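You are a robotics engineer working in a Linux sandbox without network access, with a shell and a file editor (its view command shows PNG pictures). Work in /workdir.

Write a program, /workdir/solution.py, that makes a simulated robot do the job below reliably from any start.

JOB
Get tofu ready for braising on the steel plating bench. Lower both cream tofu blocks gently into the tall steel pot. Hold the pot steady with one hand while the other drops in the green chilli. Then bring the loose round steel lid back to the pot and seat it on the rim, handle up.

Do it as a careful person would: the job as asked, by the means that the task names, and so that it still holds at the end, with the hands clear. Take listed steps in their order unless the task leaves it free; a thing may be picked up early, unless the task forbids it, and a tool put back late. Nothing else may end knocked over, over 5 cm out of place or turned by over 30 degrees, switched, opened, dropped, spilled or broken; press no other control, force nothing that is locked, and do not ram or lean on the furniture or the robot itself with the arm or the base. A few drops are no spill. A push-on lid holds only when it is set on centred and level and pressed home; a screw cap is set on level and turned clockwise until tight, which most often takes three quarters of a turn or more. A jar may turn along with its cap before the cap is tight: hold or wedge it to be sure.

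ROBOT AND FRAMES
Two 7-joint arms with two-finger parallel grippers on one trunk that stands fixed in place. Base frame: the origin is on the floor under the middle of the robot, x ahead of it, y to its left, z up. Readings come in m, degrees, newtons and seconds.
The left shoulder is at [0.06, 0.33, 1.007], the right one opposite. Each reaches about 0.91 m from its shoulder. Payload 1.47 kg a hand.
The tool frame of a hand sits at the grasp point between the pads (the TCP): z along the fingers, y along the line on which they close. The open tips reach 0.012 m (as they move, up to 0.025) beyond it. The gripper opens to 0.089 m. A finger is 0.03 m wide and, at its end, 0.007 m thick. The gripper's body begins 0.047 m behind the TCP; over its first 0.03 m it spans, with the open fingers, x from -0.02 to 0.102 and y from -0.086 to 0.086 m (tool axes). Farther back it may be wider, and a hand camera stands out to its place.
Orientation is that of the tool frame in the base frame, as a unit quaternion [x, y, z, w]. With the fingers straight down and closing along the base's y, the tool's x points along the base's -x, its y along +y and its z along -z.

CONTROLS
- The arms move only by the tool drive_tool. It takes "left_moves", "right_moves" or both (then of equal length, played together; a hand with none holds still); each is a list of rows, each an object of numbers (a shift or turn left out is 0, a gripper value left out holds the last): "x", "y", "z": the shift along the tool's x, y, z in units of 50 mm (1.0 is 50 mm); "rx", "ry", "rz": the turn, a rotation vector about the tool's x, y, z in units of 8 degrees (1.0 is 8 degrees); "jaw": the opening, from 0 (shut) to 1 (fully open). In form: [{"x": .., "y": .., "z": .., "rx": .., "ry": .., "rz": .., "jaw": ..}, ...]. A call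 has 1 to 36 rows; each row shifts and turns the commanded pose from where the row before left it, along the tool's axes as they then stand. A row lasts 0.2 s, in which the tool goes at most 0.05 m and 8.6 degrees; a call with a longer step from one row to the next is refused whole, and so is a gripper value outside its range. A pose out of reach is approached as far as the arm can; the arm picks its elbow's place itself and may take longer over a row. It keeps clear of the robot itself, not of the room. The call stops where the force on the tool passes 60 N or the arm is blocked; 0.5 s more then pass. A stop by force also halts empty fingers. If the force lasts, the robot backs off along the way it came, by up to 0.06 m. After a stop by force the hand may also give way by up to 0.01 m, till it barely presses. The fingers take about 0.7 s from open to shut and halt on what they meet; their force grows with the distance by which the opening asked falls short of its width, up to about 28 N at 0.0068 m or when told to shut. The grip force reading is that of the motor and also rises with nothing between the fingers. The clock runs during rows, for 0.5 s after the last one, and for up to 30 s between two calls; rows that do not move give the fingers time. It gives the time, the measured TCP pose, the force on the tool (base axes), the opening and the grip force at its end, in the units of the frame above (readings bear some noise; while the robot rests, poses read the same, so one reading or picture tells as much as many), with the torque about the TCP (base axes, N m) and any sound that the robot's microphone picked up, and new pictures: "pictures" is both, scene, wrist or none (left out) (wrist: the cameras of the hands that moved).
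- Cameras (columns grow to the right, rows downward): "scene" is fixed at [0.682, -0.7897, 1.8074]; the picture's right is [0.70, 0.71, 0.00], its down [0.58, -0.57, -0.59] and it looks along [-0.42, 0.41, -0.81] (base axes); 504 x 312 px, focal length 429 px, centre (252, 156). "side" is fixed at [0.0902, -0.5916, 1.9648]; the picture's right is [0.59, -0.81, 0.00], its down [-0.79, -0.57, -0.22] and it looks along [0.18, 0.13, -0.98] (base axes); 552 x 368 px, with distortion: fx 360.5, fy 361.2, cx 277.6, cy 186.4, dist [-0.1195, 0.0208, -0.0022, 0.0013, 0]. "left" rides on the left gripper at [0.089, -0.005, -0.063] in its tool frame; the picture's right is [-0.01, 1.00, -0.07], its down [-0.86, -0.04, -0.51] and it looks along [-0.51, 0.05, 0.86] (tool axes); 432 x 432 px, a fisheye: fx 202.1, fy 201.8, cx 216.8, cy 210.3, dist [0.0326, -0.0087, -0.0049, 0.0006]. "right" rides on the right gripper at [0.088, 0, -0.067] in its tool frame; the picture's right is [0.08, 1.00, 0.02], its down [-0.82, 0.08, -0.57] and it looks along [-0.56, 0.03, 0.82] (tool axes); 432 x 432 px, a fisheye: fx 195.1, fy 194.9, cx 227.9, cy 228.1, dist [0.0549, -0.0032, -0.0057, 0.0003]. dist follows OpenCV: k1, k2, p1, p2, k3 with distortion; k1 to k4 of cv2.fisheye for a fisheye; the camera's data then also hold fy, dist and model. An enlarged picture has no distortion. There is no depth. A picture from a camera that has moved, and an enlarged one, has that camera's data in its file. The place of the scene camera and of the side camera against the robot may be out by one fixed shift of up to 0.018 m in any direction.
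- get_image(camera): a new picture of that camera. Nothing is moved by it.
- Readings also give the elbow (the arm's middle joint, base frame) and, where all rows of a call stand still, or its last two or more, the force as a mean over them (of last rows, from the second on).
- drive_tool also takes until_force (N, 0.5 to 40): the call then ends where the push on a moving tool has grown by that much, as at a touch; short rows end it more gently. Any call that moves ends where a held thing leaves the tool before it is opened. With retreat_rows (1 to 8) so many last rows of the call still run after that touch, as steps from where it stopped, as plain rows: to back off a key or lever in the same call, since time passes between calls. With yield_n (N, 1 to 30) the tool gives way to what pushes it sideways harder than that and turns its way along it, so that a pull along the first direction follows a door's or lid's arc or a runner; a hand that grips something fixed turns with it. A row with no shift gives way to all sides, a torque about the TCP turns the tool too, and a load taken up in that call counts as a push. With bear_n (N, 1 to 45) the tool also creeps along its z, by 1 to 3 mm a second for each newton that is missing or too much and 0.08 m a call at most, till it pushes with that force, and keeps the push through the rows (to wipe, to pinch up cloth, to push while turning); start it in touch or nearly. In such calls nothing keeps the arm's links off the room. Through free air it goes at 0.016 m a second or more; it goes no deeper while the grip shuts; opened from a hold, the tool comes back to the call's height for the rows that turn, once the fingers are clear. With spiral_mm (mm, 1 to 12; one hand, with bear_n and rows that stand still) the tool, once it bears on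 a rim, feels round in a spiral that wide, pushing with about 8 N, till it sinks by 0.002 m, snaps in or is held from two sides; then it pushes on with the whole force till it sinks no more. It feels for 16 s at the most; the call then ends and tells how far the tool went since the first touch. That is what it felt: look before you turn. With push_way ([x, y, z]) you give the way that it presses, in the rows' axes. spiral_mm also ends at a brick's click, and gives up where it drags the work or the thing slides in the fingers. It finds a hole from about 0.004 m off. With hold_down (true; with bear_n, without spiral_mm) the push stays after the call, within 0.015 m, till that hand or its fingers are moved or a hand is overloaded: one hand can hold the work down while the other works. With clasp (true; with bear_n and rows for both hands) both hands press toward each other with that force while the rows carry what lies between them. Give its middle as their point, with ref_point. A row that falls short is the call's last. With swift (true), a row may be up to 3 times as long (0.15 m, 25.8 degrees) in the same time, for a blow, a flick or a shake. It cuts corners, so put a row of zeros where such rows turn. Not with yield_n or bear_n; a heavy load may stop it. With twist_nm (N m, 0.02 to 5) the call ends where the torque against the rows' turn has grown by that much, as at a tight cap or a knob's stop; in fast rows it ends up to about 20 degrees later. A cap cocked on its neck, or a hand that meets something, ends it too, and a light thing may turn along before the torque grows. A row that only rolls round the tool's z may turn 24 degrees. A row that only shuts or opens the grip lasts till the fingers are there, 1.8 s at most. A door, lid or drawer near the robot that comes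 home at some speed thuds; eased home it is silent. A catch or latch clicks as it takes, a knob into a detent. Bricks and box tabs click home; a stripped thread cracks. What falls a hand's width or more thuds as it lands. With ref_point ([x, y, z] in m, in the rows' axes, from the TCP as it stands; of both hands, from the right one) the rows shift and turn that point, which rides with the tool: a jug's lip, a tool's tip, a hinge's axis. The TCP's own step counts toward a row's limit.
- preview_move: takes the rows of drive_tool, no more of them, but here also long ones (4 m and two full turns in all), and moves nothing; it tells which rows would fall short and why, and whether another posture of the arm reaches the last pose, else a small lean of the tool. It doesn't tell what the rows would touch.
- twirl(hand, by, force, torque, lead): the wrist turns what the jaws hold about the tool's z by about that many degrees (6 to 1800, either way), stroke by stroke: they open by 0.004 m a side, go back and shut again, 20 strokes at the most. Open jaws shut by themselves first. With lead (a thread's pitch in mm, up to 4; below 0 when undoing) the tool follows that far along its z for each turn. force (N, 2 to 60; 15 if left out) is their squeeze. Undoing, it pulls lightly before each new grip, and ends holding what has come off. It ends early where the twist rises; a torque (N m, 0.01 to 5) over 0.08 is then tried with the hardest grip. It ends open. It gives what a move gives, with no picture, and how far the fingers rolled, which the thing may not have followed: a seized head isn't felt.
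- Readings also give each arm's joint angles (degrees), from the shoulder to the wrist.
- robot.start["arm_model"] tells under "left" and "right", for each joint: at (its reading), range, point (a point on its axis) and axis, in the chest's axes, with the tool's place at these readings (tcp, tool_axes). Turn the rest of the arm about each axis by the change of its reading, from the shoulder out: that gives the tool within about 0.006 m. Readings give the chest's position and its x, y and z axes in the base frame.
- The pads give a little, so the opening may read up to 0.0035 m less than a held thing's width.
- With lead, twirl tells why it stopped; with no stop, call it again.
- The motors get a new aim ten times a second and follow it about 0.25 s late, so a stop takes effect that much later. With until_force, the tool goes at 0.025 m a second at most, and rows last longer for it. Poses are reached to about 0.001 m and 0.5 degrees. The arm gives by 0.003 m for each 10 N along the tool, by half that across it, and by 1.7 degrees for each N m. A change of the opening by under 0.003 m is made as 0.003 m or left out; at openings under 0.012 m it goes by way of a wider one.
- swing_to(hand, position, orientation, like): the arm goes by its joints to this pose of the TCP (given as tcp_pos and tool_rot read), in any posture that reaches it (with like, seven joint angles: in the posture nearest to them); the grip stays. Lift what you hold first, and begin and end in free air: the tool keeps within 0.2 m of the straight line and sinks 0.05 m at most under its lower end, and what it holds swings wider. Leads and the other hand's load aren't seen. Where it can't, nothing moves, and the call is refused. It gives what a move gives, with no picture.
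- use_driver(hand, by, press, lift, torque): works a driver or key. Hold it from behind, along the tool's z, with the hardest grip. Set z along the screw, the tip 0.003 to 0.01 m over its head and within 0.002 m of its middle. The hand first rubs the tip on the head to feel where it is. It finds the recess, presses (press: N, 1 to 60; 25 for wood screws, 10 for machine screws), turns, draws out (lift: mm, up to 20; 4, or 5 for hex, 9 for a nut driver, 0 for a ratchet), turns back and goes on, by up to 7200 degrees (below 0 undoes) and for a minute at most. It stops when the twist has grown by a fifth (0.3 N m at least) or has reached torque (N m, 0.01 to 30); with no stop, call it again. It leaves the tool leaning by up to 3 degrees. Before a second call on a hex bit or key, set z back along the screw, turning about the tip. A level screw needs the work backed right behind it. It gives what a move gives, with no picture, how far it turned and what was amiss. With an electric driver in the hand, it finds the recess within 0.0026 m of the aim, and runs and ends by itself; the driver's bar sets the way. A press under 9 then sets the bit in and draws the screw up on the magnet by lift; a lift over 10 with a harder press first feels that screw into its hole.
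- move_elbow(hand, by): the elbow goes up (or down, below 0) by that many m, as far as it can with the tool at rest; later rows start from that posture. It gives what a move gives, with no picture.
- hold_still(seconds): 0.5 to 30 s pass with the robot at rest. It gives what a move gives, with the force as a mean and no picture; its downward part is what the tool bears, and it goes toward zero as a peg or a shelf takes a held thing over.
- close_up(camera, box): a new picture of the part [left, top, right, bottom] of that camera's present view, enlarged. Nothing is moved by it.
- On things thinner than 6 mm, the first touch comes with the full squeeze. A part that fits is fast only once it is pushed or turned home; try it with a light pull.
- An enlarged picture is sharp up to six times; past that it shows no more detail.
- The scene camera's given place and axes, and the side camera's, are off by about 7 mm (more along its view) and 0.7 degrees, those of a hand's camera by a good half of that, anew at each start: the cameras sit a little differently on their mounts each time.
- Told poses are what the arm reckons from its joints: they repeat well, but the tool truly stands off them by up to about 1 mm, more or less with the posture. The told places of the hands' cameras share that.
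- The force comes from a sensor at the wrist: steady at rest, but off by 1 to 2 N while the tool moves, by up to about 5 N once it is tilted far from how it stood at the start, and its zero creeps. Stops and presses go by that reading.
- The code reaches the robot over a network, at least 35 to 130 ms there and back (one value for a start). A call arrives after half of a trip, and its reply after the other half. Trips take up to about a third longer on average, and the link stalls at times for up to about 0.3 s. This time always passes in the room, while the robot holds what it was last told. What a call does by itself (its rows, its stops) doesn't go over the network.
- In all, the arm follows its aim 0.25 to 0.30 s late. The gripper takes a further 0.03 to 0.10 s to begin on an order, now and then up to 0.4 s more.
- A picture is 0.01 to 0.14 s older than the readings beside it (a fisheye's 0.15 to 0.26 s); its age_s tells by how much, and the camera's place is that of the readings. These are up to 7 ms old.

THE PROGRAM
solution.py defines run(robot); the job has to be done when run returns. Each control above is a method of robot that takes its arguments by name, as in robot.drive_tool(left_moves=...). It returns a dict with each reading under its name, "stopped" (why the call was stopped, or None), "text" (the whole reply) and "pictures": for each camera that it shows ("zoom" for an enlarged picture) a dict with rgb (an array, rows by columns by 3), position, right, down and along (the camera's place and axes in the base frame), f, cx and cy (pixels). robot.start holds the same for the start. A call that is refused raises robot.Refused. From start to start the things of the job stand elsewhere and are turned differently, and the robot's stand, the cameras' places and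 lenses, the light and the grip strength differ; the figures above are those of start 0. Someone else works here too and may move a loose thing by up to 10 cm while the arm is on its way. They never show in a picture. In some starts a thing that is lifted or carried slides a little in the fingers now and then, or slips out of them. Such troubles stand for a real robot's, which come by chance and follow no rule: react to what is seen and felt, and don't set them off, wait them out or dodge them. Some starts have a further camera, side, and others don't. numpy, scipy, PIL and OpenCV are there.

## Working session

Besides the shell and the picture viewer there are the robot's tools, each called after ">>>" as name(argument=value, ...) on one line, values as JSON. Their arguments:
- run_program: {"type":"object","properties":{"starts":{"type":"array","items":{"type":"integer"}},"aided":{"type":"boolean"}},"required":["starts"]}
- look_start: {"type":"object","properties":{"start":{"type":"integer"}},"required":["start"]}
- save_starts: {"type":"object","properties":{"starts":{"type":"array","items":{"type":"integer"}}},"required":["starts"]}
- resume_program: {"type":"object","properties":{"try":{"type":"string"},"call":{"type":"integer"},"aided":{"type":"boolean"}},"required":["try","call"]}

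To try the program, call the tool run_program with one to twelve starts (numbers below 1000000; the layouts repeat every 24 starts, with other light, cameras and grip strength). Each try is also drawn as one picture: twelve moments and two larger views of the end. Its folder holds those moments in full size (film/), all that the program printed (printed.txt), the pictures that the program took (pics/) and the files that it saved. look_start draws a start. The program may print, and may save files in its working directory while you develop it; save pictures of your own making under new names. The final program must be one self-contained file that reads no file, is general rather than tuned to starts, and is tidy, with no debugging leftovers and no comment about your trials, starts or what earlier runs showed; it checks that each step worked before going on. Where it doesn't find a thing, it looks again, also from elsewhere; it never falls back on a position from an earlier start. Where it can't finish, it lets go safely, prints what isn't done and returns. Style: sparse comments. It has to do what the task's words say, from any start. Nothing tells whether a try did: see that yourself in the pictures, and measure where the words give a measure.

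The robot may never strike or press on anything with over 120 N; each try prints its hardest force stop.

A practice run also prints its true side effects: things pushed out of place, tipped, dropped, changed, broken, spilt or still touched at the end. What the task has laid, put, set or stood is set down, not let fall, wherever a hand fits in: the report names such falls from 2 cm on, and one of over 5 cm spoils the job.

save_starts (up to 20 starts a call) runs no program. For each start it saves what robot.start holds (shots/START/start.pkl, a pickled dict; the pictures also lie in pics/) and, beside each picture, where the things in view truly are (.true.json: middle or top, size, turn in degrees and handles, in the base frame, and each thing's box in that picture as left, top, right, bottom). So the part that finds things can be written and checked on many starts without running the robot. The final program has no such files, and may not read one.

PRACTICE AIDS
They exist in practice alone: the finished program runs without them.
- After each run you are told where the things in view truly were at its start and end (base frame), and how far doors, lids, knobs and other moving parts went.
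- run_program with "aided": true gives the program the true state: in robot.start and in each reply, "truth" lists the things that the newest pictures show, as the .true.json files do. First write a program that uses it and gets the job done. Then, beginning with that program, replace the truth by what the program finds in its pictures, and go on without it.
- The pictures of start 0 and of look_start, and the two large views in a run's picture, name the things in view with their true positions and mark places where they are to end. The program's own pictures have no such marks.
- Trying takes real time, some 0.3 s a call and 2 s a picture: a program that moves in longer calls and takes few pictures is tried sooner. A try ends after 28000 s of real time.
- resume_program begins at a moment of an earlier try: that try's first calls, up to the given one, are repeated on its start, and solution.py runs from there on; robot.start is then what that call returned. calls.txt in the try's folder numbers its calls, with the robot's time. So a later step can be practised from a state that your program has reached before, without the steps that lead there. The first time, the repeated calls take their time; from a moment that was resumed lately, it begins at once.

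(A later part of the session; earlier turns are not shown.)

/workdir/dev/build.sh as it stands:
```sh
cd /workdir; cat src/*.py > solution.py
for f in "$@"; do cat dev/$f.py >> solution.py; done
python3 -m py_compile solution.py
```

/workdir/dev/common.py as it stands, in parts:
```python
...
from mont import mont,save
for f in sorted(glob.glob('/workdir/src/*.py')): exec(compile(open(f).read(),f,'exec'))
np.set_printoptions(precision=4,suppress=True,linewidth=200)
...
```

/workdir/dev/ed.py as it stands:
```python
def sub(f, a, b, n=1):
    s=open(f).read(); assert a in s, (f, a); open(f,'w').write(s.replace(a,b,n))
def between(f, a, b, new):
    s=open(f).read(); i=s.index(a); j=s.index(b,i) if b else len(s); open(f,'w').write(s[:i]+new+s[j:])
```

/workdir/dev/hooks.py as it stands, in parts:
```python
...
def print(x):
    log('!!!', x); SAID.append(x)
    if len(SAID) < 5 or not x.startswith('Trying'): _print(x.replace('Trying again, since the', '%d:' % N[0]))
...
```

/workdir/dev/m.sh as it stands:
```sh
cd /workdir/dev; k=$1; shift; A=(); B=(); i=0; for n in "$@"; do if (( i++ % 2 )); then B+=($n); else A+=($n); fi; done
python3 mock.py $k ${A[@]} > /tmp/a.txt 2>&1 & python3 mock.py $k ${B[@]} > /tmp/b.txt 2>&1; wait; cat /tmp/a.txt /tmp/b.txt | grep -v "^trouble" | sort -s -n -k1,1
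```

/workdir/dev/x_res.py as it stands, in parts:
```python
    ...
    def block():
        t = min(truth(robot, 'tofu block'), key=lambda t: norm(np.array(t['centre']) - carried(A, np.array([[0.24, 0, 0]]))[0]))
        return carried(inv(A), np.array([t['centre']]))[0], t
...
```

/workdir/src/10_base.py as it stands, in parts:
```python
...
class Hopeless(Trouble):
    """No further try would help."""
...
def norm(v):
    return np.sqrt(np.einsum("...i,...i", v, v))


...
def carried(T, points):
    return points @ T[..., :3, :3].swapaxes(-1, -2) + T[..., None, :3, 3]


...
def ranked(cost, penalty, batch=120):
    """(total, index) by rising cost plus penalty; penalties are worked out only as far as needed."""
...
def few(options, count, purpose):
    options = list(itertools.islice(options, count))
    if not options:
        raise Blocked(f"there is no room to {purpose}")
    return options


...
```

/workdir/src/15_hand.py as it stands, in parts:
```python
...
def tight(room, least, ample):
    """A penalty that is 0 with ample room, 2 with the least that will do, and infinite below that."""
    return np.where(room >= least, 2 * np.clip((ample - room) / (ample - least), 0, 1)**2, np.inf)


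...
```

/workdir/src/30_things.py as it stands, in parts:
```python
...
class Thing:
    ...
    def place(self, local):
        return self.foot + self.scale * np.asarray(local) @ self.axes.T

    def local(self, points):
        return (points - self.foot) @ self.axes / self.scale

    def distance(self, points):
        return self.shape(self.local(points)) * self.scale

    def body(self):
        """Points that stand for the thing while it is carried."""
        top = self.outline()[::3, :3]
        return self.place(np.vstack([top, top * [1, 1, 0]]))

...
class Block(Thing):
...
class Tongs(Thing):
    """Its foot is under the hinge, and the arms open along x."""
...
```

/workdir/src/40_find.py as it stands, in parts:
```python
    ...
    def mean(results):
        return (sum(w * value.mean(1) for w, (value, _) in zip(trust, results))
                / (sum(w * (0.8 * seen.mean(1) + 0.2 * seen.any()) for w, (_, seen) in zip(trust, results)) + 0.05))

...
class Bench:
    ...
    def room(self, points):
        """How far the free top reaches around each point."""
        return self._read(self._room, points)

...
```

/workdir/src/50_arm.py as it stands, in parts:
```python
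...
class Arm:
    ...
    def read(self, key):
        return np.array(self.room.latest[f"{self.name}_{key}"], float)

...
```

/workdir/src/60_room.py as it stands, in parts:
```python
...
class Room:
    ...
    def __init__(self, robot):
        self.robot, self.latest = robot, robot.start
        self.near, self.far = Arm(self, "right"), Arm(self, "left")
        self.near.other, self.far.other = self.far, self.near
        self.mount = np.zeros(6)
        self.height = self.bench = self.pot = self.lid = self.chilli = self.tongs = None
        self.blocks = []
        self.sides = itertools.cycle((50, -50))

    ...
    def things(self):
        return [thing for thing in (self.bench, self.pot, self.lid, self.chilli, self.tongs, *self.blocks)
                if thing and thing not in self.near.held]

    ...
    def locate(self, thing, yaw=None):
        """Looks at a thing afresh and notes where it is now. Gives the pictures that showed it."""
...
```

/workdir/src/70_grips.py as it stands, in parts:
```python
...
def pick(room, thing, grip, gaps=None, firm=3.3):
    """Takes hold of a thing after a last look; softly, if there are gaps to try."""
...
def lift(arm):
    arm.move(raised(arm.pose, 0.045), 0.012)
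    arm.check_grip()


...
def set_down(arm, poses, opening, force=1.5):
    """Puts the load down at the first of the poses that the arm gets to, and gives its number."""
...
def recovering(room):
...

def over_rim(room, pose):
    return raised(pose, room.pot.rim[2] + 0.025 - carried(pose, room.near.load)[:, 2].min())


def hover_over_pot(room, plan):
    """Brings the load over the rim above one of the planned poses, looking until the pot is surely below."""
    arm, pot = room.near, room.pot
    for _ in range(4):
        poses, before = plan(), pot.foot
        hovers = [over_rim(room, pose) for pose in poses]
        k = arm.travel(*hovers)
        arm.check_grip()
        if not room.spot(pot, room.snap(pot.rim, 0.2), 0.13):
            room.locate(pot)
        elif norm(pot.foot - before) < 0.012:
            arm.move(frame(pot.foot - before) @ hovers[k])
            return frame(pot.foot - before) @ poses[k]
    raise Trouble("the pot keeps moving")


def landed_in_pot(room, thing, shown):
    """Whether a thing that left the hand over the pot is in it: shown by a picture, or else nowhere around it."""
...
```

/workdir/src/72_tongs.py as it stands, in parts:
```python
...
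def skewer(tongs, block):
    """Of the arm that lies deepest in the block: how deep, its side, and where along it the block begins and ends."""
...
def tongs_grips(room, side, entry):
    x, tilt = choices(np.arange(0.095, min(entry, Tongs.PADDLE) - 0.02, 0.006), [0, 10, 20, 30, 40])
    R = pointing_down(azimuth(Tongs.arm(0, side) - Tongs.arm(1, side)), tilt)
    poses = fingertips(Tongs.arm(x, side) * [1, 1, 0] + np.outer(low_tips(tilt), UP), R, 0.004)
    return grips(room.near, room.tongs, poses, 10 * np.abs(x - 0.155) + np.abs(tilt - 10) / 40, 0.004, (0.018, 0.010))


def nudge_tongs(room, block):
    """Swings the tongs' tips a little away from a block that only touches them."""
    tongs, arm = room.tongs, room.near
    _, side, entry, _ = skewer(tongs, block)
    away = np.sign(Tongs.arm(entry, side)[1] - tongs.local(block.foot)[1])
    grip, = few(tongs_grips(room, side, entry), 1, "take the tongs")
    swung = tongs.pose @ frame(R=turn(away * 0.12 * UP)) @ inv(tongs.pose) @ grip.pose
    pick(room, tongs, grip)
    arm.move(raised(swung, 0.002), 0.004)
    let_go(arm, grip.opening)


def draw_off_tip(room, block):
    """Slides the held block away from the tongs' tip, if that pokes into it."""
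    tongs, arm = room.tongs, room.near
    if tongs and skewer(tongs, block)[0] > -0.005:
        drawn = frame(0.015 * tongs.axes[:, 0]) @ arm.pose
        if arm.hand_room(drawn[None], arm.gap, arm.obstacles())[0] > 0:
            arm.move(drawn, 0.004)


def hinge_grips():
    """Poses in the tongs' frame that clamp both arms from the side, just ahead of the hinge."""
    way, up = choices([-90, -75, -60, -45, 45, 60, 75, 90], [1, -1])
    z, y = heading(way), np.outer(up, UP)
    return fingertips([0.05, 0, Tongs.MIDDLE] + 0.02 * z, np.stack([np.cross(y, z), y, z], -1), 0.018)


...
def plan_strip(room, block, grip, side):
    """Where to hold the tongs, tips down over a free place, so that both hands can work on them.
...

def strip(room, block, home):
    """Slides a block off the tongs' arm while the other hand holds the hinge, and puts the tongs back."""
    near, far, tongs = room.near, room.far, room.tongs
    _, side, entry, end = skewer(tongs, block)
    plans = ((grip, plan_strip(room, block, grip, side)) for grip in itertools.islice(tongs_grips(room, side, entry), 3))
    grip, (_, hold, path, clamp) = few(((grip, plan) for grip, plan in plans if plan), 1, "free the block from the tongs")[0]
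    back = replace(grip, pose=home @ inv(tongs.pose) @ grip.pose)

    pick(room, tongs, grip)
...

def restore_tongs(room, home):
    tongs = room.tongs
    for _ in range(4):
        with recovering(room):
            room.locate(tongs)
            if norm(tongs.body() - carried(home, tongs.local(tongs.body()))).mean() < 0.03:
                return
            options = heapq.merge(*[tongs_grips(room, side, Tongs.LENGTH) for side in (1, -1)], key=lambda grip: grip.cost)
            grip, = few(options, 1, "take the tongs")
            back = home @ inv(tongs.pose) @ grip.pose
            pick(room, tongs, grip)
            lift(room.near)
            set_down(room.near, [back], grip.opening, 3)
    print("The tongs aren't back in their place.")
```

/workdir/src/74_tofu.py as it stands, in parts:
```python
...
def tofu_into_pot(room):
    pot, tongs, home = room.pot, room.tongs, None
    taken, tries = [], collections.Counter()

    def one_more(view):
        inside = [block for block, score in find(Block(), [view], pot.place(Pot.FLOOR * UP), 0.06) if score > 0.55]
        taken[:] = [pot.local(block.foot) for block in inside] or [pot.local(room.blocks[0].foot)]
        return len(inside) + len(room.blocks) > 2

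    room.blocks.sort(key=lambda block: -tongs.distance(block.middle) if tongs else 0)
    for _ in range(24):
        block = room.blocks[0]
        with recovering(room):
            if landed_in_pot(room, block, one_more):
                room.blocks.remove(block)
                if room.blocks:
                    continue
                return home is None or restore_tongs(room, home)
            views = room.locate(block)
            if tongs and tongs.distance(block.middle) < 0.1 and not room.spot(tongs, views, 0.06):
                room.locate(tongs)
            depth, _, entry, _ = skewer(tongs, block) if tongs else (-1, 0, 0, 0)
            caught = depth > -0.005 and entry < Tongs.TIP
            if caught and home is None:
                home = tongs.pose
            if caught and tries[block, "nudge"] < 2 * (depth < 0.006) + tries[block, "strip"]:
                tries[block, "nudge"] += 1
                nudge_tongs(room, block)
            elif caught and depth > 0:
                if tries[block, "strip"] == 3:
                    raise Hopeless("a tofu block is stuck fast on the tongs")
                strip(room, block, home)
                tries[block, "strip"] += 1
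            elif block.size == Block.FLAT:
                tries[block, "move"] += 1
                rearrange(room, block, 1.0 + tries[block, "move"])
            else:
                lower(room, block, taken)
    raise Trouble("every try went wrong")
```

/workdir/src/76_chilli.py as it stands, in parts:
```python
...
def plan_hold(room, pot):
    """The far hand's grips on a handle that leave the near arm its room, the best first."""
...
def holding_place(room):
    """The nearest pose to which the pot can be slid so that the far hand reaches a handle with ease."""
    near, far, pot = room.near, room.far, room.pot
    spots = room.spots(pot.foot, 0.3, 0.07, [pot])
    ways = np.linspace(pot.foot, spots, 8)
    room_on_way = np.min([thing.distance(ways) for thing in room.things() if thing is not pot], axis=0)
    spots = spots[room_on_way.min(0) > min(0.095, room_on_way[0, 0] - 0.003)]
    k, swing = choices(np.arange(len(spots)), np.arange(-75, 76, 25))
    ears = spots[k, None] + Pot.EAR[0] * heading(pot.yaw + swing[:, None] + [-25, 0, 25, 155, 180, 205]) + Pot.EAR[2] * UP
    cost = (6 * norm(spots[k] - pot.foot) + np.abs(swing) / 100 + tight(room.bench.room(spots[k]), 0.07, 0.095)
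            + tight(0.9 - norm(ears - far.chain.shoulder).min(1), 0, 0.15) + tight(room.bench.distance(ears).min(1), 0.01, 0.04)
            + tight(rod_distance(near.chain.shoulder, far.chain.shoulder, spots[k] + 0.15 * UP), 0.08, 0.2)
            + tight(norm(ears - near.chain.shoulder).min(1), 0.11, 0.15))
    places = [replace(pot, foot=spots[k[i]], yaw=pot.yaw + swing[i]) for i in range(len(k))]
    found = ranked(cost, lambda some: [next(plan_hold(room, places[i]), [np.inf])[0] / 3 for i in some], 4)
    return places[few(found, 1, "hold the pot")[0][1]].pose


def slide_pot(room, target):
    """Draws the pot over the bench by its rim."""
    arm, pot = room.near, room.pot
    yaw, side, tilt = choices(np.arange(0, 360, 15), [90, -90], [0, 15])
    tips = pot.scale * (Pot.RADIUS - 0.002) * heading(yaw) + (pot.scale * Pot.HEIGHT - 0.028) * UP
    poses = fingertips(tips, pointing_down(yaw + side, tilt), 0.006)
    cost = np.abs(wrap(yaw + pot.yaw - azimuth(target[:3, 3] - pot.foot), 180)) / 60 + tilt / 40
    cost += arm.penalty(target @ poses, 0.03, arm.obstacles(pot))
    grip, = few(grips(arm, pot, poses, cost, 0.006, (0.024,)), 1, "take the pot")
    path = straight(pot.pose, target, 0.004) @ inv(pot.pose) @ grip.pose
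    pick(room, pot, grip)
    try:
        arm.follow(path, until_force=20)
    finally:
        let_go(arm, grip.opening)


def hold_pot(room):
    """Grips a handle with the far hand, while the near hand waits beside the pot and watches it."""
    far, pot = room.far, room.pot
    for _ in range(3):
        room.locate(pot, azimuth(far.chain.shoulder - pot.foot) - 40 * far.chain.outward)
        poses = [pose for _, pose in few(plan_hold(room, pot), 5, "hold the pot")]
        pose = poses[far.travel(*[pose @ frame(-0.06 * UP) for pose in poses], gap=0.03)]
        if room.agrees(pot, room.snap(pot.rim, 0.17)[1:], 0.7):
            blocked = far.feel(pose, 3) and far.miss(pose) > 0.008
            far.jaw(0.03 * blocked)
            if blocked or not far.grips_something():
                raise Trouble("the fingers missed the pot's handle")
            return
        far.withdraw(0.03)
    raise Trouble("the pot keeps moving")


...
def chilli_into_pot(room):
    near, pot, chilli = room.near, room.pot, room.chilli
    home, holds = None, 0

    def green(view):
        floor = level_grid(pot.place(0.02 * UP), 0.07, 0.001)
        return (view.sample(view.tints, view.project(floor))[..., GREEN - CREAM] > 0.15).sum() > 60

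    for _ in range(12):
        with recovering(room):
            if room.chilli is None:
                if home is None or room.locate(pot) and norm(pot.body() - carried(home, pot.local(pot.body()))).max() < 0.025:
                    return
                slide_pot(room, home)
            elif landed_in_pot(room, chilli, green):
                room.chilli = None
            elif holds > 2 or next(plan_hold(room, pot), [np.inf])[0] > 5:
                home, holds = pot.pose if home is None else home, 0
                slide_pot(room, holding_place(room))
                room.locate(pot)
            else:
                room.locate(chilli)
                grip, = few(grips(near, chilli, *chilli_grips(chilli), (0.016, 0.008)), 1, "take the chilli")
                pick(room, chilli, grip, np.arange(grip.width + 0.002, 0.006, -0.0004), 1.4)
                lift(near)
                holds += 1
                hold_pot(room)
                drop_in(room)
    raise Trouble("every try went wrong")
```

```bash
cd /workdir/dev; cat > e_.py <<'E'
from ed import *
S='/workdir/src/'
c=open(S+'76_chilli.py').read()
i,j=c.index('def slide_pot'),c.index('def hold_pot'); slide=c[i:j]
between(S+'76_chilli.py','def slide_pot','def hold_pot','')
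sub(S+'76_chilli.py','''    spots = room.spots(pot.foot, 0.3, 0.07, [pot])
    ways = np.linspace(pot.foot, spots, 8)
    room_on_way = np.min([thing.distance(ways) for thing in room.things() if thing is not pot], axis=0)
    spots = spots[room_on_way.min(0) > min(0.095, room_on_way[0, 0] - 0.003)]
''','''    spots, spot_costs = pot_spots(room)
''')
sub(S+'76_chilli.py','''    cost = (6 * norm(spots[k] - pot.foot) + np.abs(swing) / 100 + tight(room.bench.room(spots[k]), 0.07, 0.095)
''','''    cost = (spot_costs[k] + np.abs(swing) / 100
''')
sub(S+'76_chilli.py','''    home, holds = None, 0
''','''    holds = 0
''')
between(S+'76_chilli.py','            if room.chilli is None:','                room.locate(pot)\n            else:','''            if landed_in_pot(room, chilli, green):
                room.chilli = None
                return restore(room, pot, slide_pot, 0.018)
            if holds > 2 or next(plan_hold(room, pot), [np.inf])[0] > 5:
                holds = 0
                slide_pot(room, holding_place(room))
''')
slide=slide.replace("    pick(room, pot, grip)\n","    pick(room, pot, grip)\n    room.homes.setdefault(pot, pot.pose)\n")
open(S+'71_pot.py','w').write('''

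# ---------------------------------------------------------------- shifting the pot

def pot_spots(room):
    """Places to which the pot can be slid in a straight line, and what each costs."""
    pot = room.pot
    spots = room.spots(pot.foot, 0.3, 0.07, [pot])
    ways = np.linspace(pot.foot, spots, 8)
    room_on_way = np.min([thing.distance(ways) for thing in room.things() if thing is not pot], axis=0)
    spots = spots[room_on_way.min(0) > min(0.095, room_on_way[0, 0] - 0.003)]
    return spots, 6 * norm(spots - pot.foot) + tight(room.bench.room(spots), 0.07, 0.095)


'''+slide.rstrip()+'\n')
sub(S+'70_grips.py','def over_rim(','''def restore(room, thing, bring, within):
    """Brings a thing that had to be moved back to its place."""
    home = room.homes.pop(thing, None)
    if home is None:
        return
    for _ in range(4):
        with recovering(room):
            room.locate(thing)
            if norm(thing.body() - carried(home, thing.local(thing.body()))).mean() < within:
                return
            bring(room, home)
    print(f"Not done: putting the {thing.NAME} back.")


def over_rim(''')
sub(S+'60_room.py','        self.blocks = []\n','        self.blocks, self.homes = [], {}\n')
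T=S+'72_tongs.py'
between(T,'def draw_off_tip','def hinge_grips','')
sub(S+'74_tofu.py','    draw_off_tip(room, block)\n','')
between(T,'def restore_tongs',None,'''def carry_tongs(room, target):
    options = heapq.merge(*[tongs_grips(room, side, Tongs.LENGTH) for side in (1, -1)], key=lambda grip: grip.cost)
    grip, = few(options, 1, "take the tongs")
    there = target @ inv(room.tongs.pose) @ grip.pose
    pick(room, room.tongs, grip)
    lift(room.near)
    set_down(room.near, [there], grip.opening, 3)
''')
between(T,'def strip(room','    pick(room, tongs, grip)\n    alone','''def strip_plans(room, block):
    _, side, entry, _ = skewer(room.tongs, block)
    plans = ((grip, plan_strip(room, block, grip, side)) for grip in itertools.islice(tongs_grips(room, side, entry), 3))
    return ((grip.cost + plan[0], grip, *plan[1:]) for grip, plan in plans if plan)


def make_way(room, block):
    """Slides the pot out of the way of the arm that reaches for the tongs."""
    pot = room.pot
    spots, cost = pot_spots(room)

    def hindrance(spot):
        room.pot = replace(pot, foot=spot)
        total = next(strip_plans(room, block), [np.inf])[0]
        room.pot = pot
        return total / 5

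    (_, best), = few(ranked(cost, lambda some: [hindrance(spots[k]) for k in some], 4), 1, "free the block from the tongs")
    slide_pot(room, replace(pot, foot=spots[best]).pose)
    room.locate(pot)


def strip(room, block, grip, hold, path, clamp):
    """Slides a block off the tongs' arm while the other hand holds the hinge, and puts the tongs back."""
    near, far, tongs = room.near, room.far, room.tongs
    end = skewer(tongs, block)[3]
    back = replace(grip, pose=room.homes[tongs] @ inv(tongs.pose) @ grip.pose)

''')
F=S+'74_tofu.py'
sub(F,'    pot, tongs, home = room.pot, room.tongs, None\n','    pot, tongs = room.pot, room.tongs\n')
sub(F,'''                return home is None or restore_tongs(room, home)
''','''                restore(room, tongs, carry_tongs, 0.03)
                return restore(room, pot, slide_pot, 0.018)
''')
between(F,'            caught = depth > -0.005','            elif block.size == Block.FLAT:','''            at_tip = entry > Tongs.TIP
            if depth > -0.005 and not at_tip and tries[block, "nudge"] < 2 * (depth < 0.006) + tries[block, "strip"]:
                room.homes.setdefault(tongs, tongs.pose)
                tries[block, "nudge"] += 1
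                nudge_tongs(room, block)
            elif depth > 0 and not (at_tip and tries[block, "strip"]):
                if tries[block, "strip"] == 3:
                    raise Hopeless("a tofu block is stuck fast on the tongs")
                room.homes.setdefault(tongs, tongs.pose)
                plan = next(strip_plans(room, block), None)
                if plan:
                    strip(room, block, *plan[1:])
                    tries[block, "strip"] += 1
                else:
                    make_way(room, block)
''')
E
python3 e_.py; cd ..; head -c 100 src/72_tongs.py | od -c | head -2; tail -c 30 src/70_grips.py | od -c; bash dev/build.sh; bash dev/m.sh tcl 16 21 15 12
```

```text
0000000  \n   #       -   -   -   -   -   -   -   -   -   -   -   -   -
0000020   -   -   -   -   -   -   -   -   -   -   -   -   -   -   -   -
0000000   r   e   t   u   r   n       T   r   u   e  \n                
0000020   r   e   t   u   r   n       F   a   l   s   e  \n  \n
0000036
12 placeF1.4 <tof 1.1> placeE1.0 placeE- placeE0.4 <tof 0.0> sw <tof 0.0> lower strip(in-11 9.6 [ 0.47 -0.12] y122 t31) <ton 0.7> placeE2.3 placeE1.6 <tof 1.2> <tof 0.0> lower <chi 0.9> hold_0.9 <lid 0.0> | 11s 989rows
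15 placeE- placeE1.2 <tof 0.4> sw <tof 0.0> lower sw placeE- placeE1.2 <tof 0.2> <tof 0.0> lower <chi 0.0> hold_0.9 sw <lid 0.0> sw | 8s 704rows
16 placeF1.6 <tof 1.4> placeE1.7 placeE- placeE1.1 placeE1.1 <tof 0.1> xr <tof 0.0> lower strip(in8 12.5 [ 0.64 -0.09] y32 t55) strip(none) strip(none) strip(in7 8.6 [ 0.61 -0.11] y32 t55) strip(none) strip(none) strip(in7 6.2 [ 0.59 -0.14] y32 t55) strip(in7 5.8 [ 0.59 -0.14] y32 t55) strip(in4 5.4 [ 0.6  -0.14] y107 t55) strip(in8 13.0 [ 0.64 -0.09] y32 t55) strip(in5 5.7 [ 0.48 -0.23] y47 t55) strip(in5 5.2 [ 0.48 -0.23] y45 t61) strip(none) strip(none) strip(none) strip(in6 3.1 [ 0.47 -0.27] y60 t61) strip(in4 4.1 [ 0.6  -0.14] y107 t55) strip(in-3 4.2 [ 0.54 -0.1 ] y122 t55) strip(in3 3.4 [ 0.47 -0.22] y60 t61) strip(in5 2.6 [ 0.47 -0.25] y60 t61) strip(in6 2.0 [ 0.47 -0.27] y60 t61) strip(in-3 4.1 [ 0.54 -0.1 ] y122 t55) strip(in6 2.0 [ 0.47 -0.27] y60 t61) strip(in5 2.6 [ 0.47 -0.25] y60 t61) strip(in-4 3.5 [ 0.52 -0.12] y122 t55) strip(in6 2.0 [ 0.47 -0.27] y60 t61) <pot 0.1> slide[ 0.66 -0.36] y12 strip(in6 2.0 [ 0.47 -0.27] y60 t61) <ton 2.1> placeE1.4 <tof 0.8> sw <tof 0.1> lower <pot 0.1> slide[ 0.54 -0.26] y12 <chi 0.7> hold_1.4 sw <pot 0.1> slide[ 0.66 -0.36] y12 <lid 0.3> | 33s 1371rows
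21 placeE- placeE1.0 <tof 0.2> xr !UNREACH sw <tof 0.0> lower placeE- placeE1.0 <tof 0.1> <tof 0.0> lower <pot 0.0> slide[ 0.3  -0.55] y116 <chi 1.1> hold_1.1 <pot 0.0> slide[ 0.15 -0.57] y116 <lid 0.5> | 26s 871rows
```

```bash
cd /workdir/dev; cat > e_.py <<'E'
from ed import *
import glob
S='/workdir/src/'
sub(S+'70_grips.py','home = room.homes.pop(thing, None)','home = room.homes.get(thing)')
fs=sorted(glob.glob(S+'*.py'))
for f in fs:
    s=open(f).read().strip('\n')+'\n'
    open(f,'w').write(('' if f==fs[0] else '\n')+s+('' if f==fs[-1] else '\n'))
E
python3 e_.py; cd ..; bash dev/build.sh; bash dev/m.sh tcl $(seq 0 23) | sed -E 's/strip\([^)]*\) (strip\([^)]*\) )+/strips /; s/place[EF][-0-9.]* //g' | cut -c1-230
```

```text
0 <tof 0.2> <tof 0.3> <tof 0.0> lower strip(in-8 6.8 [ 0.4  -0.18] y123 t45) <ton 1.0> <tof 0.4> <tof 0.2> <tof 0.0> lower <chi 0.0> hold_0.8 <lid 0.0> | 18s 1160rows
1 <tof 1.4> sw <tof 0.0> lower strip(in-4 4.7 [ 0.41 -0.21] y120 t35) <ton 0.7> <tof 0.5> <tof 0.0> lower <chi 0.0> hold_1.0 <lid 0.7> | 8s 906rows
2 <tof 0.2> <tof 0.0> lower <tof 0.4> sw <tof 0.0> lower <chi 0.3> hold_1.0 <lid 0.0> | 9s 706rows
3 <tof 0.2> <tof 0.0> sw <tof 0.1> lower strip(in-9 4.8 [ 0.44 -0.07] y123 t51) <ton 0.6> <tof 0.4> <tof 0.0> lower <chi 0.0> hold_0.6 <lid 0.3> | 11s 1037rows
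4 <tof 0.3> <tof 0.0> sw <tof 0.0> lower strip(in3 3.9 [ 0.55 -0.19] y107 t25) <ton 0.0> <tof 0.5> <tof 0.0> lower <chi 1.0> hold_0.9 <lid 0.1> | 14s 1020rows
5 <tof 0.4> <tof 0.0> lower strip(in6 3.8 [ 0.59 -0.2 ] y91 t35) <ton 0.4> <tof 0.7> <tof 0.1> lower sw <chi 0.0> hold_1.0 <lid 0.2> | 9s 939rows
6 <tof 0.3> <tof 0.0> sw <tof 0.0> lower <tof 0.3> sw <tof 0.0> lower <chi 0.8> xr sw hold_1.0 xl sw <lid 0.1> | 10s 742rows
7 <tof 0.2> sw <tof 0.1> sw <tof 0.0> lower <tof 0.2> <tof 0.0> lower <chi 0.0> hold_0.9 sw <lid 0.0> | 10s 844rows
8 <tof 0.4> sw <tof 0.0> lower strip(in-5 4.4 [ 0.42 -0.16] y130 t25) <ton 0.1> <tof 0.0> <tof 0.0> lower <chi 0.0> hold_0.6 xl sw sw <lid 0.1> | 11s 978rows
9 <tof 0.7> <tof 0.0> lower <ton 0.4> nudge <tof 0.7> sw <tof 0.0> lower <chi 0.0> hold_1.5 <lid 0.2> | 8s 741rows
10 <tof 1.4> sw <tof 0.0> lower <ton 0.6> nudge <tof 0.2> <tof 0.0> lower <chi 3.9> hold_0.9 <lid 0.2> | 7s 704rows
11 <tof 1.0> <tof 0.1> <tof 0.1> lower sw <tof 0.8> sw <tof 0.0> lower <chi 0.1> hold_1.0 <lid 0.6> | 15s 855rows
12 <tof 1.1> <tof 0.0> sw <tof 0.0> lower strip(in-11 9.6 [ 0.47 -0.12] y122 t31) <ton 0.7> <tof 1.2> <tof 0.0> lower <chi 0.9> hold_0.9 <lid 0.0> | 11s 989rows
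13 <tof 0.4> sw <tof 0.0> lower strip(in-9 4.2 [ 0.43 -0.09] y120 t51) <ton 0.6> <tof 0.2> <tof 0.0> lower <chi 0.0> hold_0.8 <lid 0.1> | 9s 991rows
14 <tof 0.0> <tof 0.0> <tof 0.0> lower strip(in11 0.5 [ 0.58 -0.21] y84 t41) <ton 0.3> <tof 0.0> <tof 0.0> sw <tof 0.0> lower <chi 0.3> hold_0.8 <lid 0.0> | 16s 1070rows
15 <tof 0.4> sw <tof 0.0> lower sw <tof 0.2> <tof 0.0> lower <chi 0.0> hold_0.9 sw <lid 0.0> sw | 7s 704rows
16 <tof 1.4> <tof 0.1> xr <tof 0.0> lower strips <pot 0.1> slide[ 0.66 -0.36] y12 strip(in6 2.0 [ 0.47 -0.27] y60 t61) <ton 2.1> <tof 0.8> sw <tof 0.1> lower <pot 0.1> slide[ 0.54 -0.26] y12 <chi 0.7> hold_1.4 sw <lid 0.3> | 30s 1
17 <tof 0.4> sw <tof 0.0> lower strip(in-5 5.2 [ 0.5  -0.09] y84 t25) <ton 0.1> xl !UNREACH sw <tof 0.7> <tof 0.0> lower <chi 1.3> hold_0.6 <lid 0.1> | 10s 964rows
18 <tof 0.6> sw <tof 0.0> lower <ton 0.2> nudge <tof 0.2> <tof 0.0> lower <chi 0.3> hold_0.9 <lid 0.0> | 7s 751rows
19 <tof 0.7> sw <tof 0.0> lower sw strip(in-3 4.2 [ 0.54 -0.15] y78 t41) <ton 0.3> <tof 0.4> <tof 0.0> lower <chi 1.7> hold_0.8 sw <lid 0.0> sw | 9s 940rows
20 <tof 0.4> <tof 0.1> sw <tof 0.0> lower <tof 0.4> sw <tof 0.0> lower <chi 0.0> hold_1.1 <lid 0.0> | 9s 849rows
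21 <tof 0.2> xr !UNREACH sw <tof 0.0> lower <tof 0.1> <tof 0.0> lower <pot 0.0> slide[ 0.3  -0.55] y116 <chi 1.1> hold_1.1 <pot 0.0> slide[ 0.15 -0.57] y116 <lid 0.5> | 26s 871rows
22 <tof 1.3> <tof 0.0> sw <tof 0.0> lower strip(in8 3.2 [ 0.58 -0.16] y90 t51) <ton 1.2> <tof 0.9> <tof 0.0> lower <chi 1.9> hold_1.0 <lid 0.1> | 9s 972rows
23 <tof 0.8> sw <tof 0.0> lower <ton 0.4> nudge <tof 0.2> <tof 0.0> lower <chi 0.5> hold_0.9 <lid 0.0> sw | 7s 746rows
```

```bash
cd /workdir; bash dev/build.sh hooks
```

```text
(no output)
```

>>> run_program(starts=[160,147,148,152,157,162], aided=true)

```text
start 160: the program ran to its end; ended at 619 s after 339 calls; force stops 0; side effects: none; picture: runs/089_start160/film.png
truly, at the start (base frame, m): tofu block middle [0.706, -0.182, 0.826]; soup pot middle [0.538, -0.264, 0.901], turned -167.0 degrees; tofu block middle [0.797, -0.091, 0.827]; chilli middle [0.707, -0.029, 0.821], turned 128.0 degrees; pot lid middle [0.272, -0.491, 0.832], turned -42.0 degrees
truly, at the end (base frame, m): tofu block middle [0.549, -0.234, 0.852]; soup pot middle [0.534, -0.263, 0.901], turned -168.0 degrees; tofu block middle [0.519, -0.291, 0.852]; chilli middle [0.52, -0.241, 0.868], turned -165.0 degrees; pot lid middle [0.533, -0.265, 1.012], turned 10.0 degrees
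truly, parts that move: induction plate heat dial turns from 210 (shut) to 0 (open) degrees: 210 at the start, 210 to 210 on the way, 210 at the end

start 147: the program ran to its end; ended at 559 s after 292 calls; force stops 0; side effects: none; picture: runs/089_start147/film.png
truly, at the start (base frame, m): tofu block middle [0.557, -0.276, 0.833]; soup pot middle [0.424, -0.371, 0.908], turned 125.0 degrees; tofu block middle [0.644, -0.176, 0.833]; chilli middle [0.56, -0.066, 0.828], turned 129.0 degrees; pot lid middle [0.262, -0.527, 0.838], turned 159.0 degrees
truly, at the end (base frame, m): tofu block middle [0.44, -0.342, 0.858]; soup pot middle [0.424, -0.371, 0.908], turned 124.0 degrees; tofu block middle [0.407, -0.4, 0.858]; chilli middle [0.439, -0.369, 0.894], turned 139.0 degrees; pot lid middle [0.423, -0.37, 1.018], turned 120.0 degrees
truly, parts that move: induction plate heat dial turns from 210 (shut) to 0 (open) degrees: 210 at the start, 210 to 210 on the way, 210 at the end

start 148: the simulator could not run this start; take another

start 152: the program ran to its end; ended at 603 s after 331 calls; force stops 0; side effects: none; picture: runs/089_start152/film.png
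truly, at the start (base frame, m): tofu block middle [0.547, -0.304, 0.835]; soup pot middle [0.452, -0.454, 0.91], turned 123.0 degrees; tofu block middle [0.632, -0.207, 0.836]; chilli middle [0.573, -0.16, 0.83], turned 24.0 degrees; pot lid middle [0.146, -0.641, 0.84], turned -106.0 degrees
truly, at the end (base frame, m): tofu block middle [0.402, -0.396, 0.86]; soup pot middle [0.39, -0.426, 0.91], turned 122.0 degrees; tofu block middle [0.378, -0.458, 0.86]; chilli middle [0.375, -0.413, 0.862], turned 135.0 degrees; pot lid middle [0.39, -0.426, 1.02], turned 120.0 degrees
truly, parts that move: induction plate heat dial turns from 210 (shut) to 0 (open) degrees: 210 at the start, 210 to 210 on the way, 210 at the end; microwave time dial turns from 0 (shut) to 330 (open) degrees: 0 at the start, 0 to 0 on the way, 0 at the end

start 157: the program ran to its end; ended at 507 s after 281 calls; force stops 0; side effects: none; picture: runs/089_start157/film.png
truly, at the start (base frame, m): tofu block middle [0.549, -0.29, 0.831]; soup pot middle [0.422, -0.47, 0.906], turned -57.0 degrees; tofu block middle [0.632, -0.193, 0.832]; chilli middle [0.596, -0.1, 0.826], turned 159.0 degrees; pot lid middle [0.188, -0.627, 0.836], turned -142.0 degrees
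truly, at the end (base frame, m): tofu block middle [0.452, -0.452, 0.856]; soup pot middle [0.422, -0.47, 0.906], turned -57.0 degrees; tofu block middle [0.394, -0.487, 0.856]; chilli middle [0.427, -0.466, 0.828], turned 125.0 degrees; pot lid middle [0.422, -0.467, 1.016], turned 120.0 degrees
truly, parts that move: induction plate heat dial turns from 210 (shut) to 0 (open) degrees: 210 at the start, 210 to 210 on the way, 210 at the end; microwave time dial turns from 0 (shut) to 330 (open) degrees: 0 at the start, 0 to 0 on the way, 0 at the end

start 162: the program ran to its end; ended at 560 s after 306 calls; force stops 0; side effects: none; picture: runs/089_start162/film.png
truly, at the start (base frame, m): tofu block middle [0.531, -0.388, 0.826]; soup pot middle [0.434, -0.552, 0.901], turned 139.0 degrees; tofu block middle [0.621, -0.293, 0.827]; chilli middle [0.574, -0.16, 0.821], turned 47.0 degrees; pot lid middle [0.192, -0.633, 0.831], turned 160.0 degrees
truly, at the end (base frame, m): tofu block middle [0.464, -0.534, 0.852]; soup pot middle [0.434, -0.552, 0.901], turned 139.0 degrees; tofu block middle [0.403, -0.569, 0.852]; chilli middle [0.432, -0.547, 0.824], turned 114.0 degrees; pot lid middle [0.434, -0.552, 1.011], turned -40.0 degrees
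truly, parts that move: induction plate heat dial turns from 210 (shut) to 0 (open) degrees: 210 at the start, 210 to 210 on the way, 210 at the end; rice cooker lid latch turns from 0 (shut) to 20 (open) degrees: -0 at the start, -0 to -0 on the way, -0 at the end; rice cooker lid turns from 0 (shut) to 88 (open) degrees: -0 at the start, -0 to -0 on the way, -0 at the end; microwave time dial turns from 0 (shut) to 330 (open) degrees: 0 at the start, 0 to 0 on the way, 0 at the end
```

View /workdir/runs/089_start160/film.png

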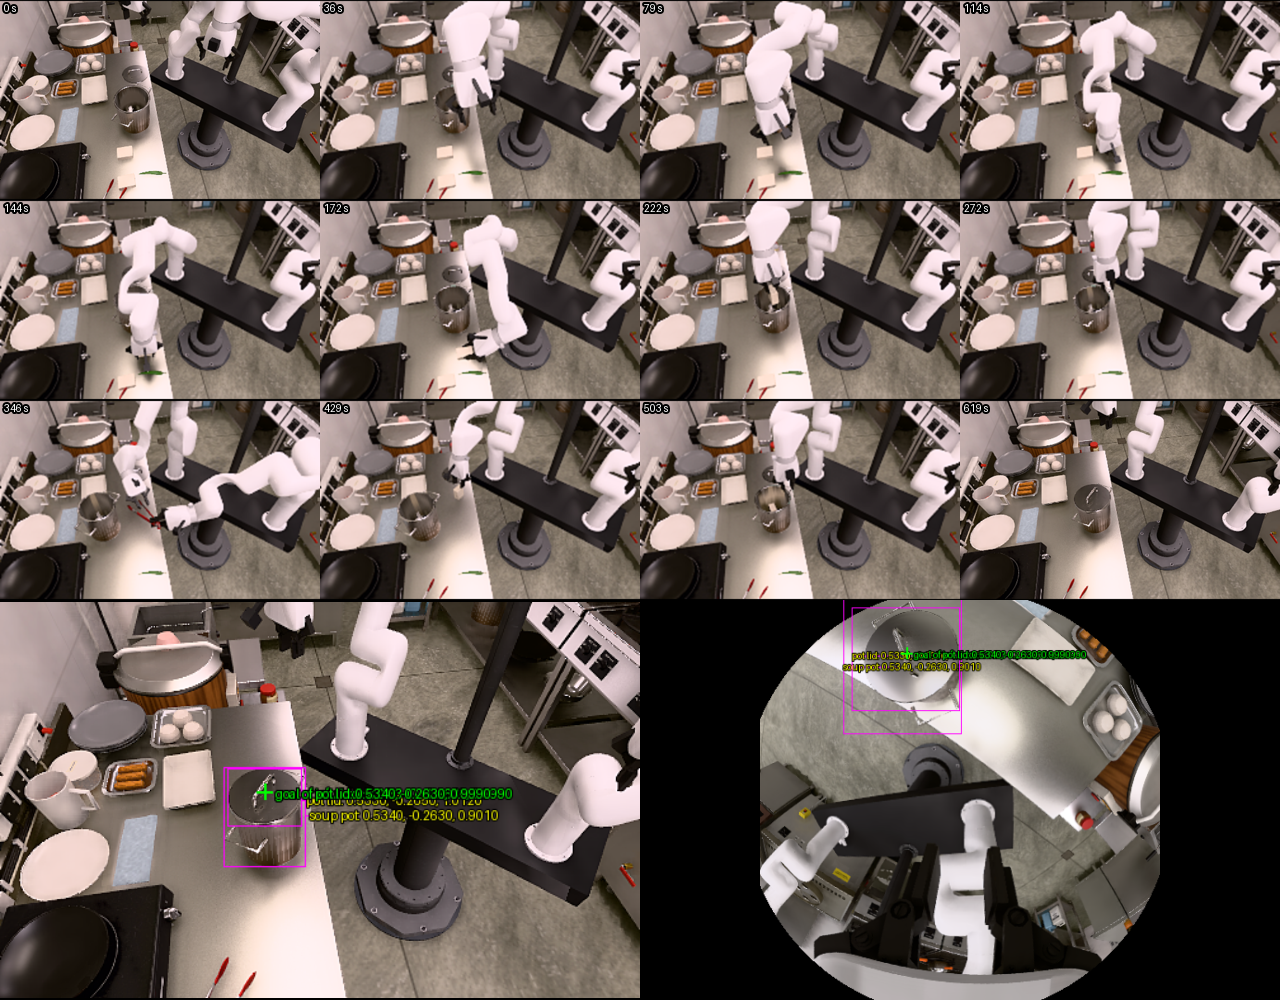

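```bash
cd /workdir; for s in 160 147 152 157 162; do echo "== $s"; cat runs/089_start$s/printed.txt; grep -n -i "trying\|not done\|stopped" runs/089_start$s/log.txt | cut -c1-160; done; cat dev/lg.sh; cat dev/hooks.py
```

```text
== 160
== 147
== 152
== 157
== 162
# lg.sh RUN START FROM TO
grep -v "truth\|snap " /workdir/runs/$(printf %03d $1)_start$2/log.txt | awk -v a=$3 -v b=$4 '/^[0-9]/{p=($1>=a && $1<=b)} p' | sed 's/, /,/g; s/  */ /g' | cut -c1-${W:-135}

# ---- dev hooks
import pickle, sys, time, traceback
LOG = open("log.txt", "w", buffering=1)
REC = dict(follows=[], snaps=[])
def log(*a): LOG.write(' '.join(map(str, a)) + '\n')
np.set_printoptions(precision=4, suppress=True, linewidth=200)
def _wrap(owner, name, before=None, after=None):
    f = owner[name] if isinstance(owner, dict) else getattr(owner, name)
    def g(*a, **k):
        x = before(*a, **k) if before else None
        r = f(*a, **k)
        if after: after(r, x, *a, **k)
        return r
    if isinstance(owner, dict): owner[name] = g
    else: setattr(owner, name, g)
def _where(): return '/'.join(f.name for f in traceback.extract_stack()[:-2] if len(f.name) > 1 and f.name[0] not in '_<' and f.name != 'follow').split('run/')[-1].split('/', 1)[-1]
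N = [0]
def _call(r, x, room, control, **k):
    N[0] += 1; REC['room'] = room
    h = k.get('hand') or ('left' if 'left_moves' in k else 'right' if 'right_moves' in k else None)
    if 'truth' in r and control == 'get_image':
        log('   truth', [(t['name'].split()[-1], t['centre'], t.get('top_z') or t.get('yaw')) for t in r['truth'] if t['name'] in ('tofu block', 'soup pot', 'tongs', 'chilli', 'pot lid')])
    for line in r.get('text', '').splitlines():
        if 'sound' in line.lower() or 'heard' in line.lower(): log('   SOUND', line[:100])
    if h:
        log('%d %.0fs %s %s%s F%s g%.1f/%.1f q%s %s' % (N[0], r['clock'], _where(), h[0], [round(v, 4) for v in r[h + '_tcp_pos']], r[h + '_ft_force'], 1000 * r[h + '_finger_gap'], r[h + '_finger_force'],
            [int(v) for v in r[h + '_joint angles']], (r['stopped'] or '').split('): ')[-1].split(';')[0].replace('the force on the tool changed by as much as was asked', 'TOUCH')))
_wrap(Room, 'call', None, _call)
_wrap(Arm, 'follow', lambda s, *a, **k: s.read('joint angles'), lambda r, q, s, path, *a, **k: r or REC['follows'].append((s.name, q, np.array(path), s.read('joint angles'))))
def _snap(r, x, room, *a):
    log('   snap', len(REC['snaps']), _where())
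    REC['snaps'].append(dict(where=_where(), tool=room.near.pose, gap=room.near.gap, load=room.near.load, mount=room.mount, height=room.height, truth=room.latest.get('truth'),
        things=[(type(t).__name__, dict(vars(t))) for t in room.things() + list(room.near.held) if isinstance(t, Thing)],
        pics=[dict(rgb=v.rgb, model=v.model, dist=v.dist, f=v.f[0], fy=v.f[1], cx=v.c[0] + .5, cy=v.c[1] + .5, position=v.told[0], right=v.told[1][:, 0], down=v.told[1][:, 1], along=v.told[1][:, 2]) for v in r]))
_wrap(Room, 'snap', None, _snap)
def _s(t, s): return '%s y%.0f%s =%.2f' % (t.foot, t.yaw, ' h%.0f' % (1000 * t.size[2]) if isinstance(t, Block) else '', s)
_wrap(globals(), 'find', None, lambda r, x, t, *a, **k: 'rise' in k or log('   find', t.NAME, ' | '.join(_s(*p) for p in r[:3])))
_wrap(globals(), 'fit', None, lambda r, x, t, *a, **k: _where().split('/')[-1] in ('find', 'pot_guesses', 'glance') or log('   fit', t.NAME, _s(*r), 'd', (1000 * (r[0].foot - t.foot)).round(1), 's%.3f' % r[0].scale))
_wrap(globals(), 'calibrate', None, lambda r, *a: log('   mount', (r * [1000, 1000, 1000, 57, 57, 57]).round(2)))
_wrap(globals(), 'skewer', None, lambda r, *a: log('   skewer', np.array(r)))
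_wrap(Arm, 'route', None, lambda r, *a: r is None and log('   NOROUTE'))
_print = print
SAID = []
def print(x):
    log('!!!', x); SAID.append(x)
    if len(SAID) < 5 or not x.startswith('Trying'): _print(x.replace('Trying again, since the', '%d:' % N[0]))
_run = run
def run(robot):
    try:
        _run(robot)
    except BaseException:
        log(traceback.format_exc()[-900:]); print(traceback.format_exc().splitlines()[-1])
    finally:
        room = REC.pop('room', None); REC['start'] = {k: v for k, v in robot.start.items() if k != 'pictures'}
        if room and room.bench: REC['bench'] = {k: v.astype('f4') if isinstance(v, np.ndarray) else v for k, v in vars(room.bench).items()}
        pickle.dump(REC, open('rec.pkl', 'wb')); log('cpu', time.process_time())
```

```bash
cd /workdir/dev; cat sn.py; python3 sn.py rearrange/pick 1 200 6 89:160 89:147 89:152 89:157 89:162; for s in 160 147 152 157 162; do grep "push_off" ../runs/089_start$s/log.txt | sed 's/tofu_into_pot.//; s/q\[.*\]//' | cut -c1-130; done
```

```text
# sn.py PATTERN zoomidx size cols RUN:START ...
from rr import *
ims=[];labs=[]
for a in sys.argv[5:]:
    r=rec(*a.split(':'))
    for k,s in enumerate(r['snaps']):
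        if any((p.isdigit() and int(p)==k) or (not p.isdigit() and p in s['where']) for p in sys.argv[1].split(',')):
            ims.append(cv2.resize(s['pics'][int(sys.argv[2])]['rgb'],(int(sys.argv[3]),)*2,interpolation=cv2.INTER_AREA)); labs.append('%s %d'%(a,k))
save('/workdir/v/a.png',mont(ims,int(sys.argv[4]),labs))
167 338s strip/push_off/move r[0.4712, -0.2642, 0.8715] F[0.5, 1.6, 0.3] g9.9/0.1  
168 340s strip/push_off r[0.4375, -0.333, 0.8442] F[0.4, 1.7, 0.5] g9.9/0.1  
135 269s strip/push_off/move r[0.5061, -0.1485, 0.8729] F[0.3, 0.1, -0.1] g9.9/0.1  
136 270s strip/push_off r[0.551, -0.2705, 0.8512] F[0.0, 0.4, -0.3] g9.9/0.1  
164 323s strip/push_off/move r[0.5901, -0.2015, 0.8944] F[-0.1, 0.1, 0.2] g10.0/0.1  
165 325s strip/push_off r[0.5793, -0.3269, 0.853] F[0.1, 0.4, 0.2] g10.0/0.0  
116 232s strip/push_off/move r[0.4994, -0.1889, 0.8705] F[0.1, 0.8, 0.2] g10.1/0.1  
117 233s strip/push_off r[0.5342, -0.2889, 0.8514] F[-12.3, 32.9, 11.6] g10.9/3.2  
118 234s strip/push_off r[0.5401, -0.323, 0.8484] F[-6.3, 20.4, 6.1] g11.5/4.3  
119 235s strip/push_off r[0.5479, -0.3484, 0.8496] F[0.3, 0.6, 0.2] g10.1/0.1  the held thing left the tool
168 319s strip/push_off/move r[0.4833, -0.2241, 0.8817] F[0.7, 0.5, 0.1] g9.9/0.0  
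169 321s strip/push_off r[0.5277, -0.3515, 0.8459] F[-0.1, 4.0, 0.2] g10.4/2.1  
170 321s strip/push_off r[0.5284, -0.3532, 0.8457] F[-1.2, 3.8, -0.1] g10.4/1.2  
171 322s strip/push_off r[0.5354, -0.3725, 0.8468] F[0.8, 0.7, -0.3] g9.9/0.0  
```

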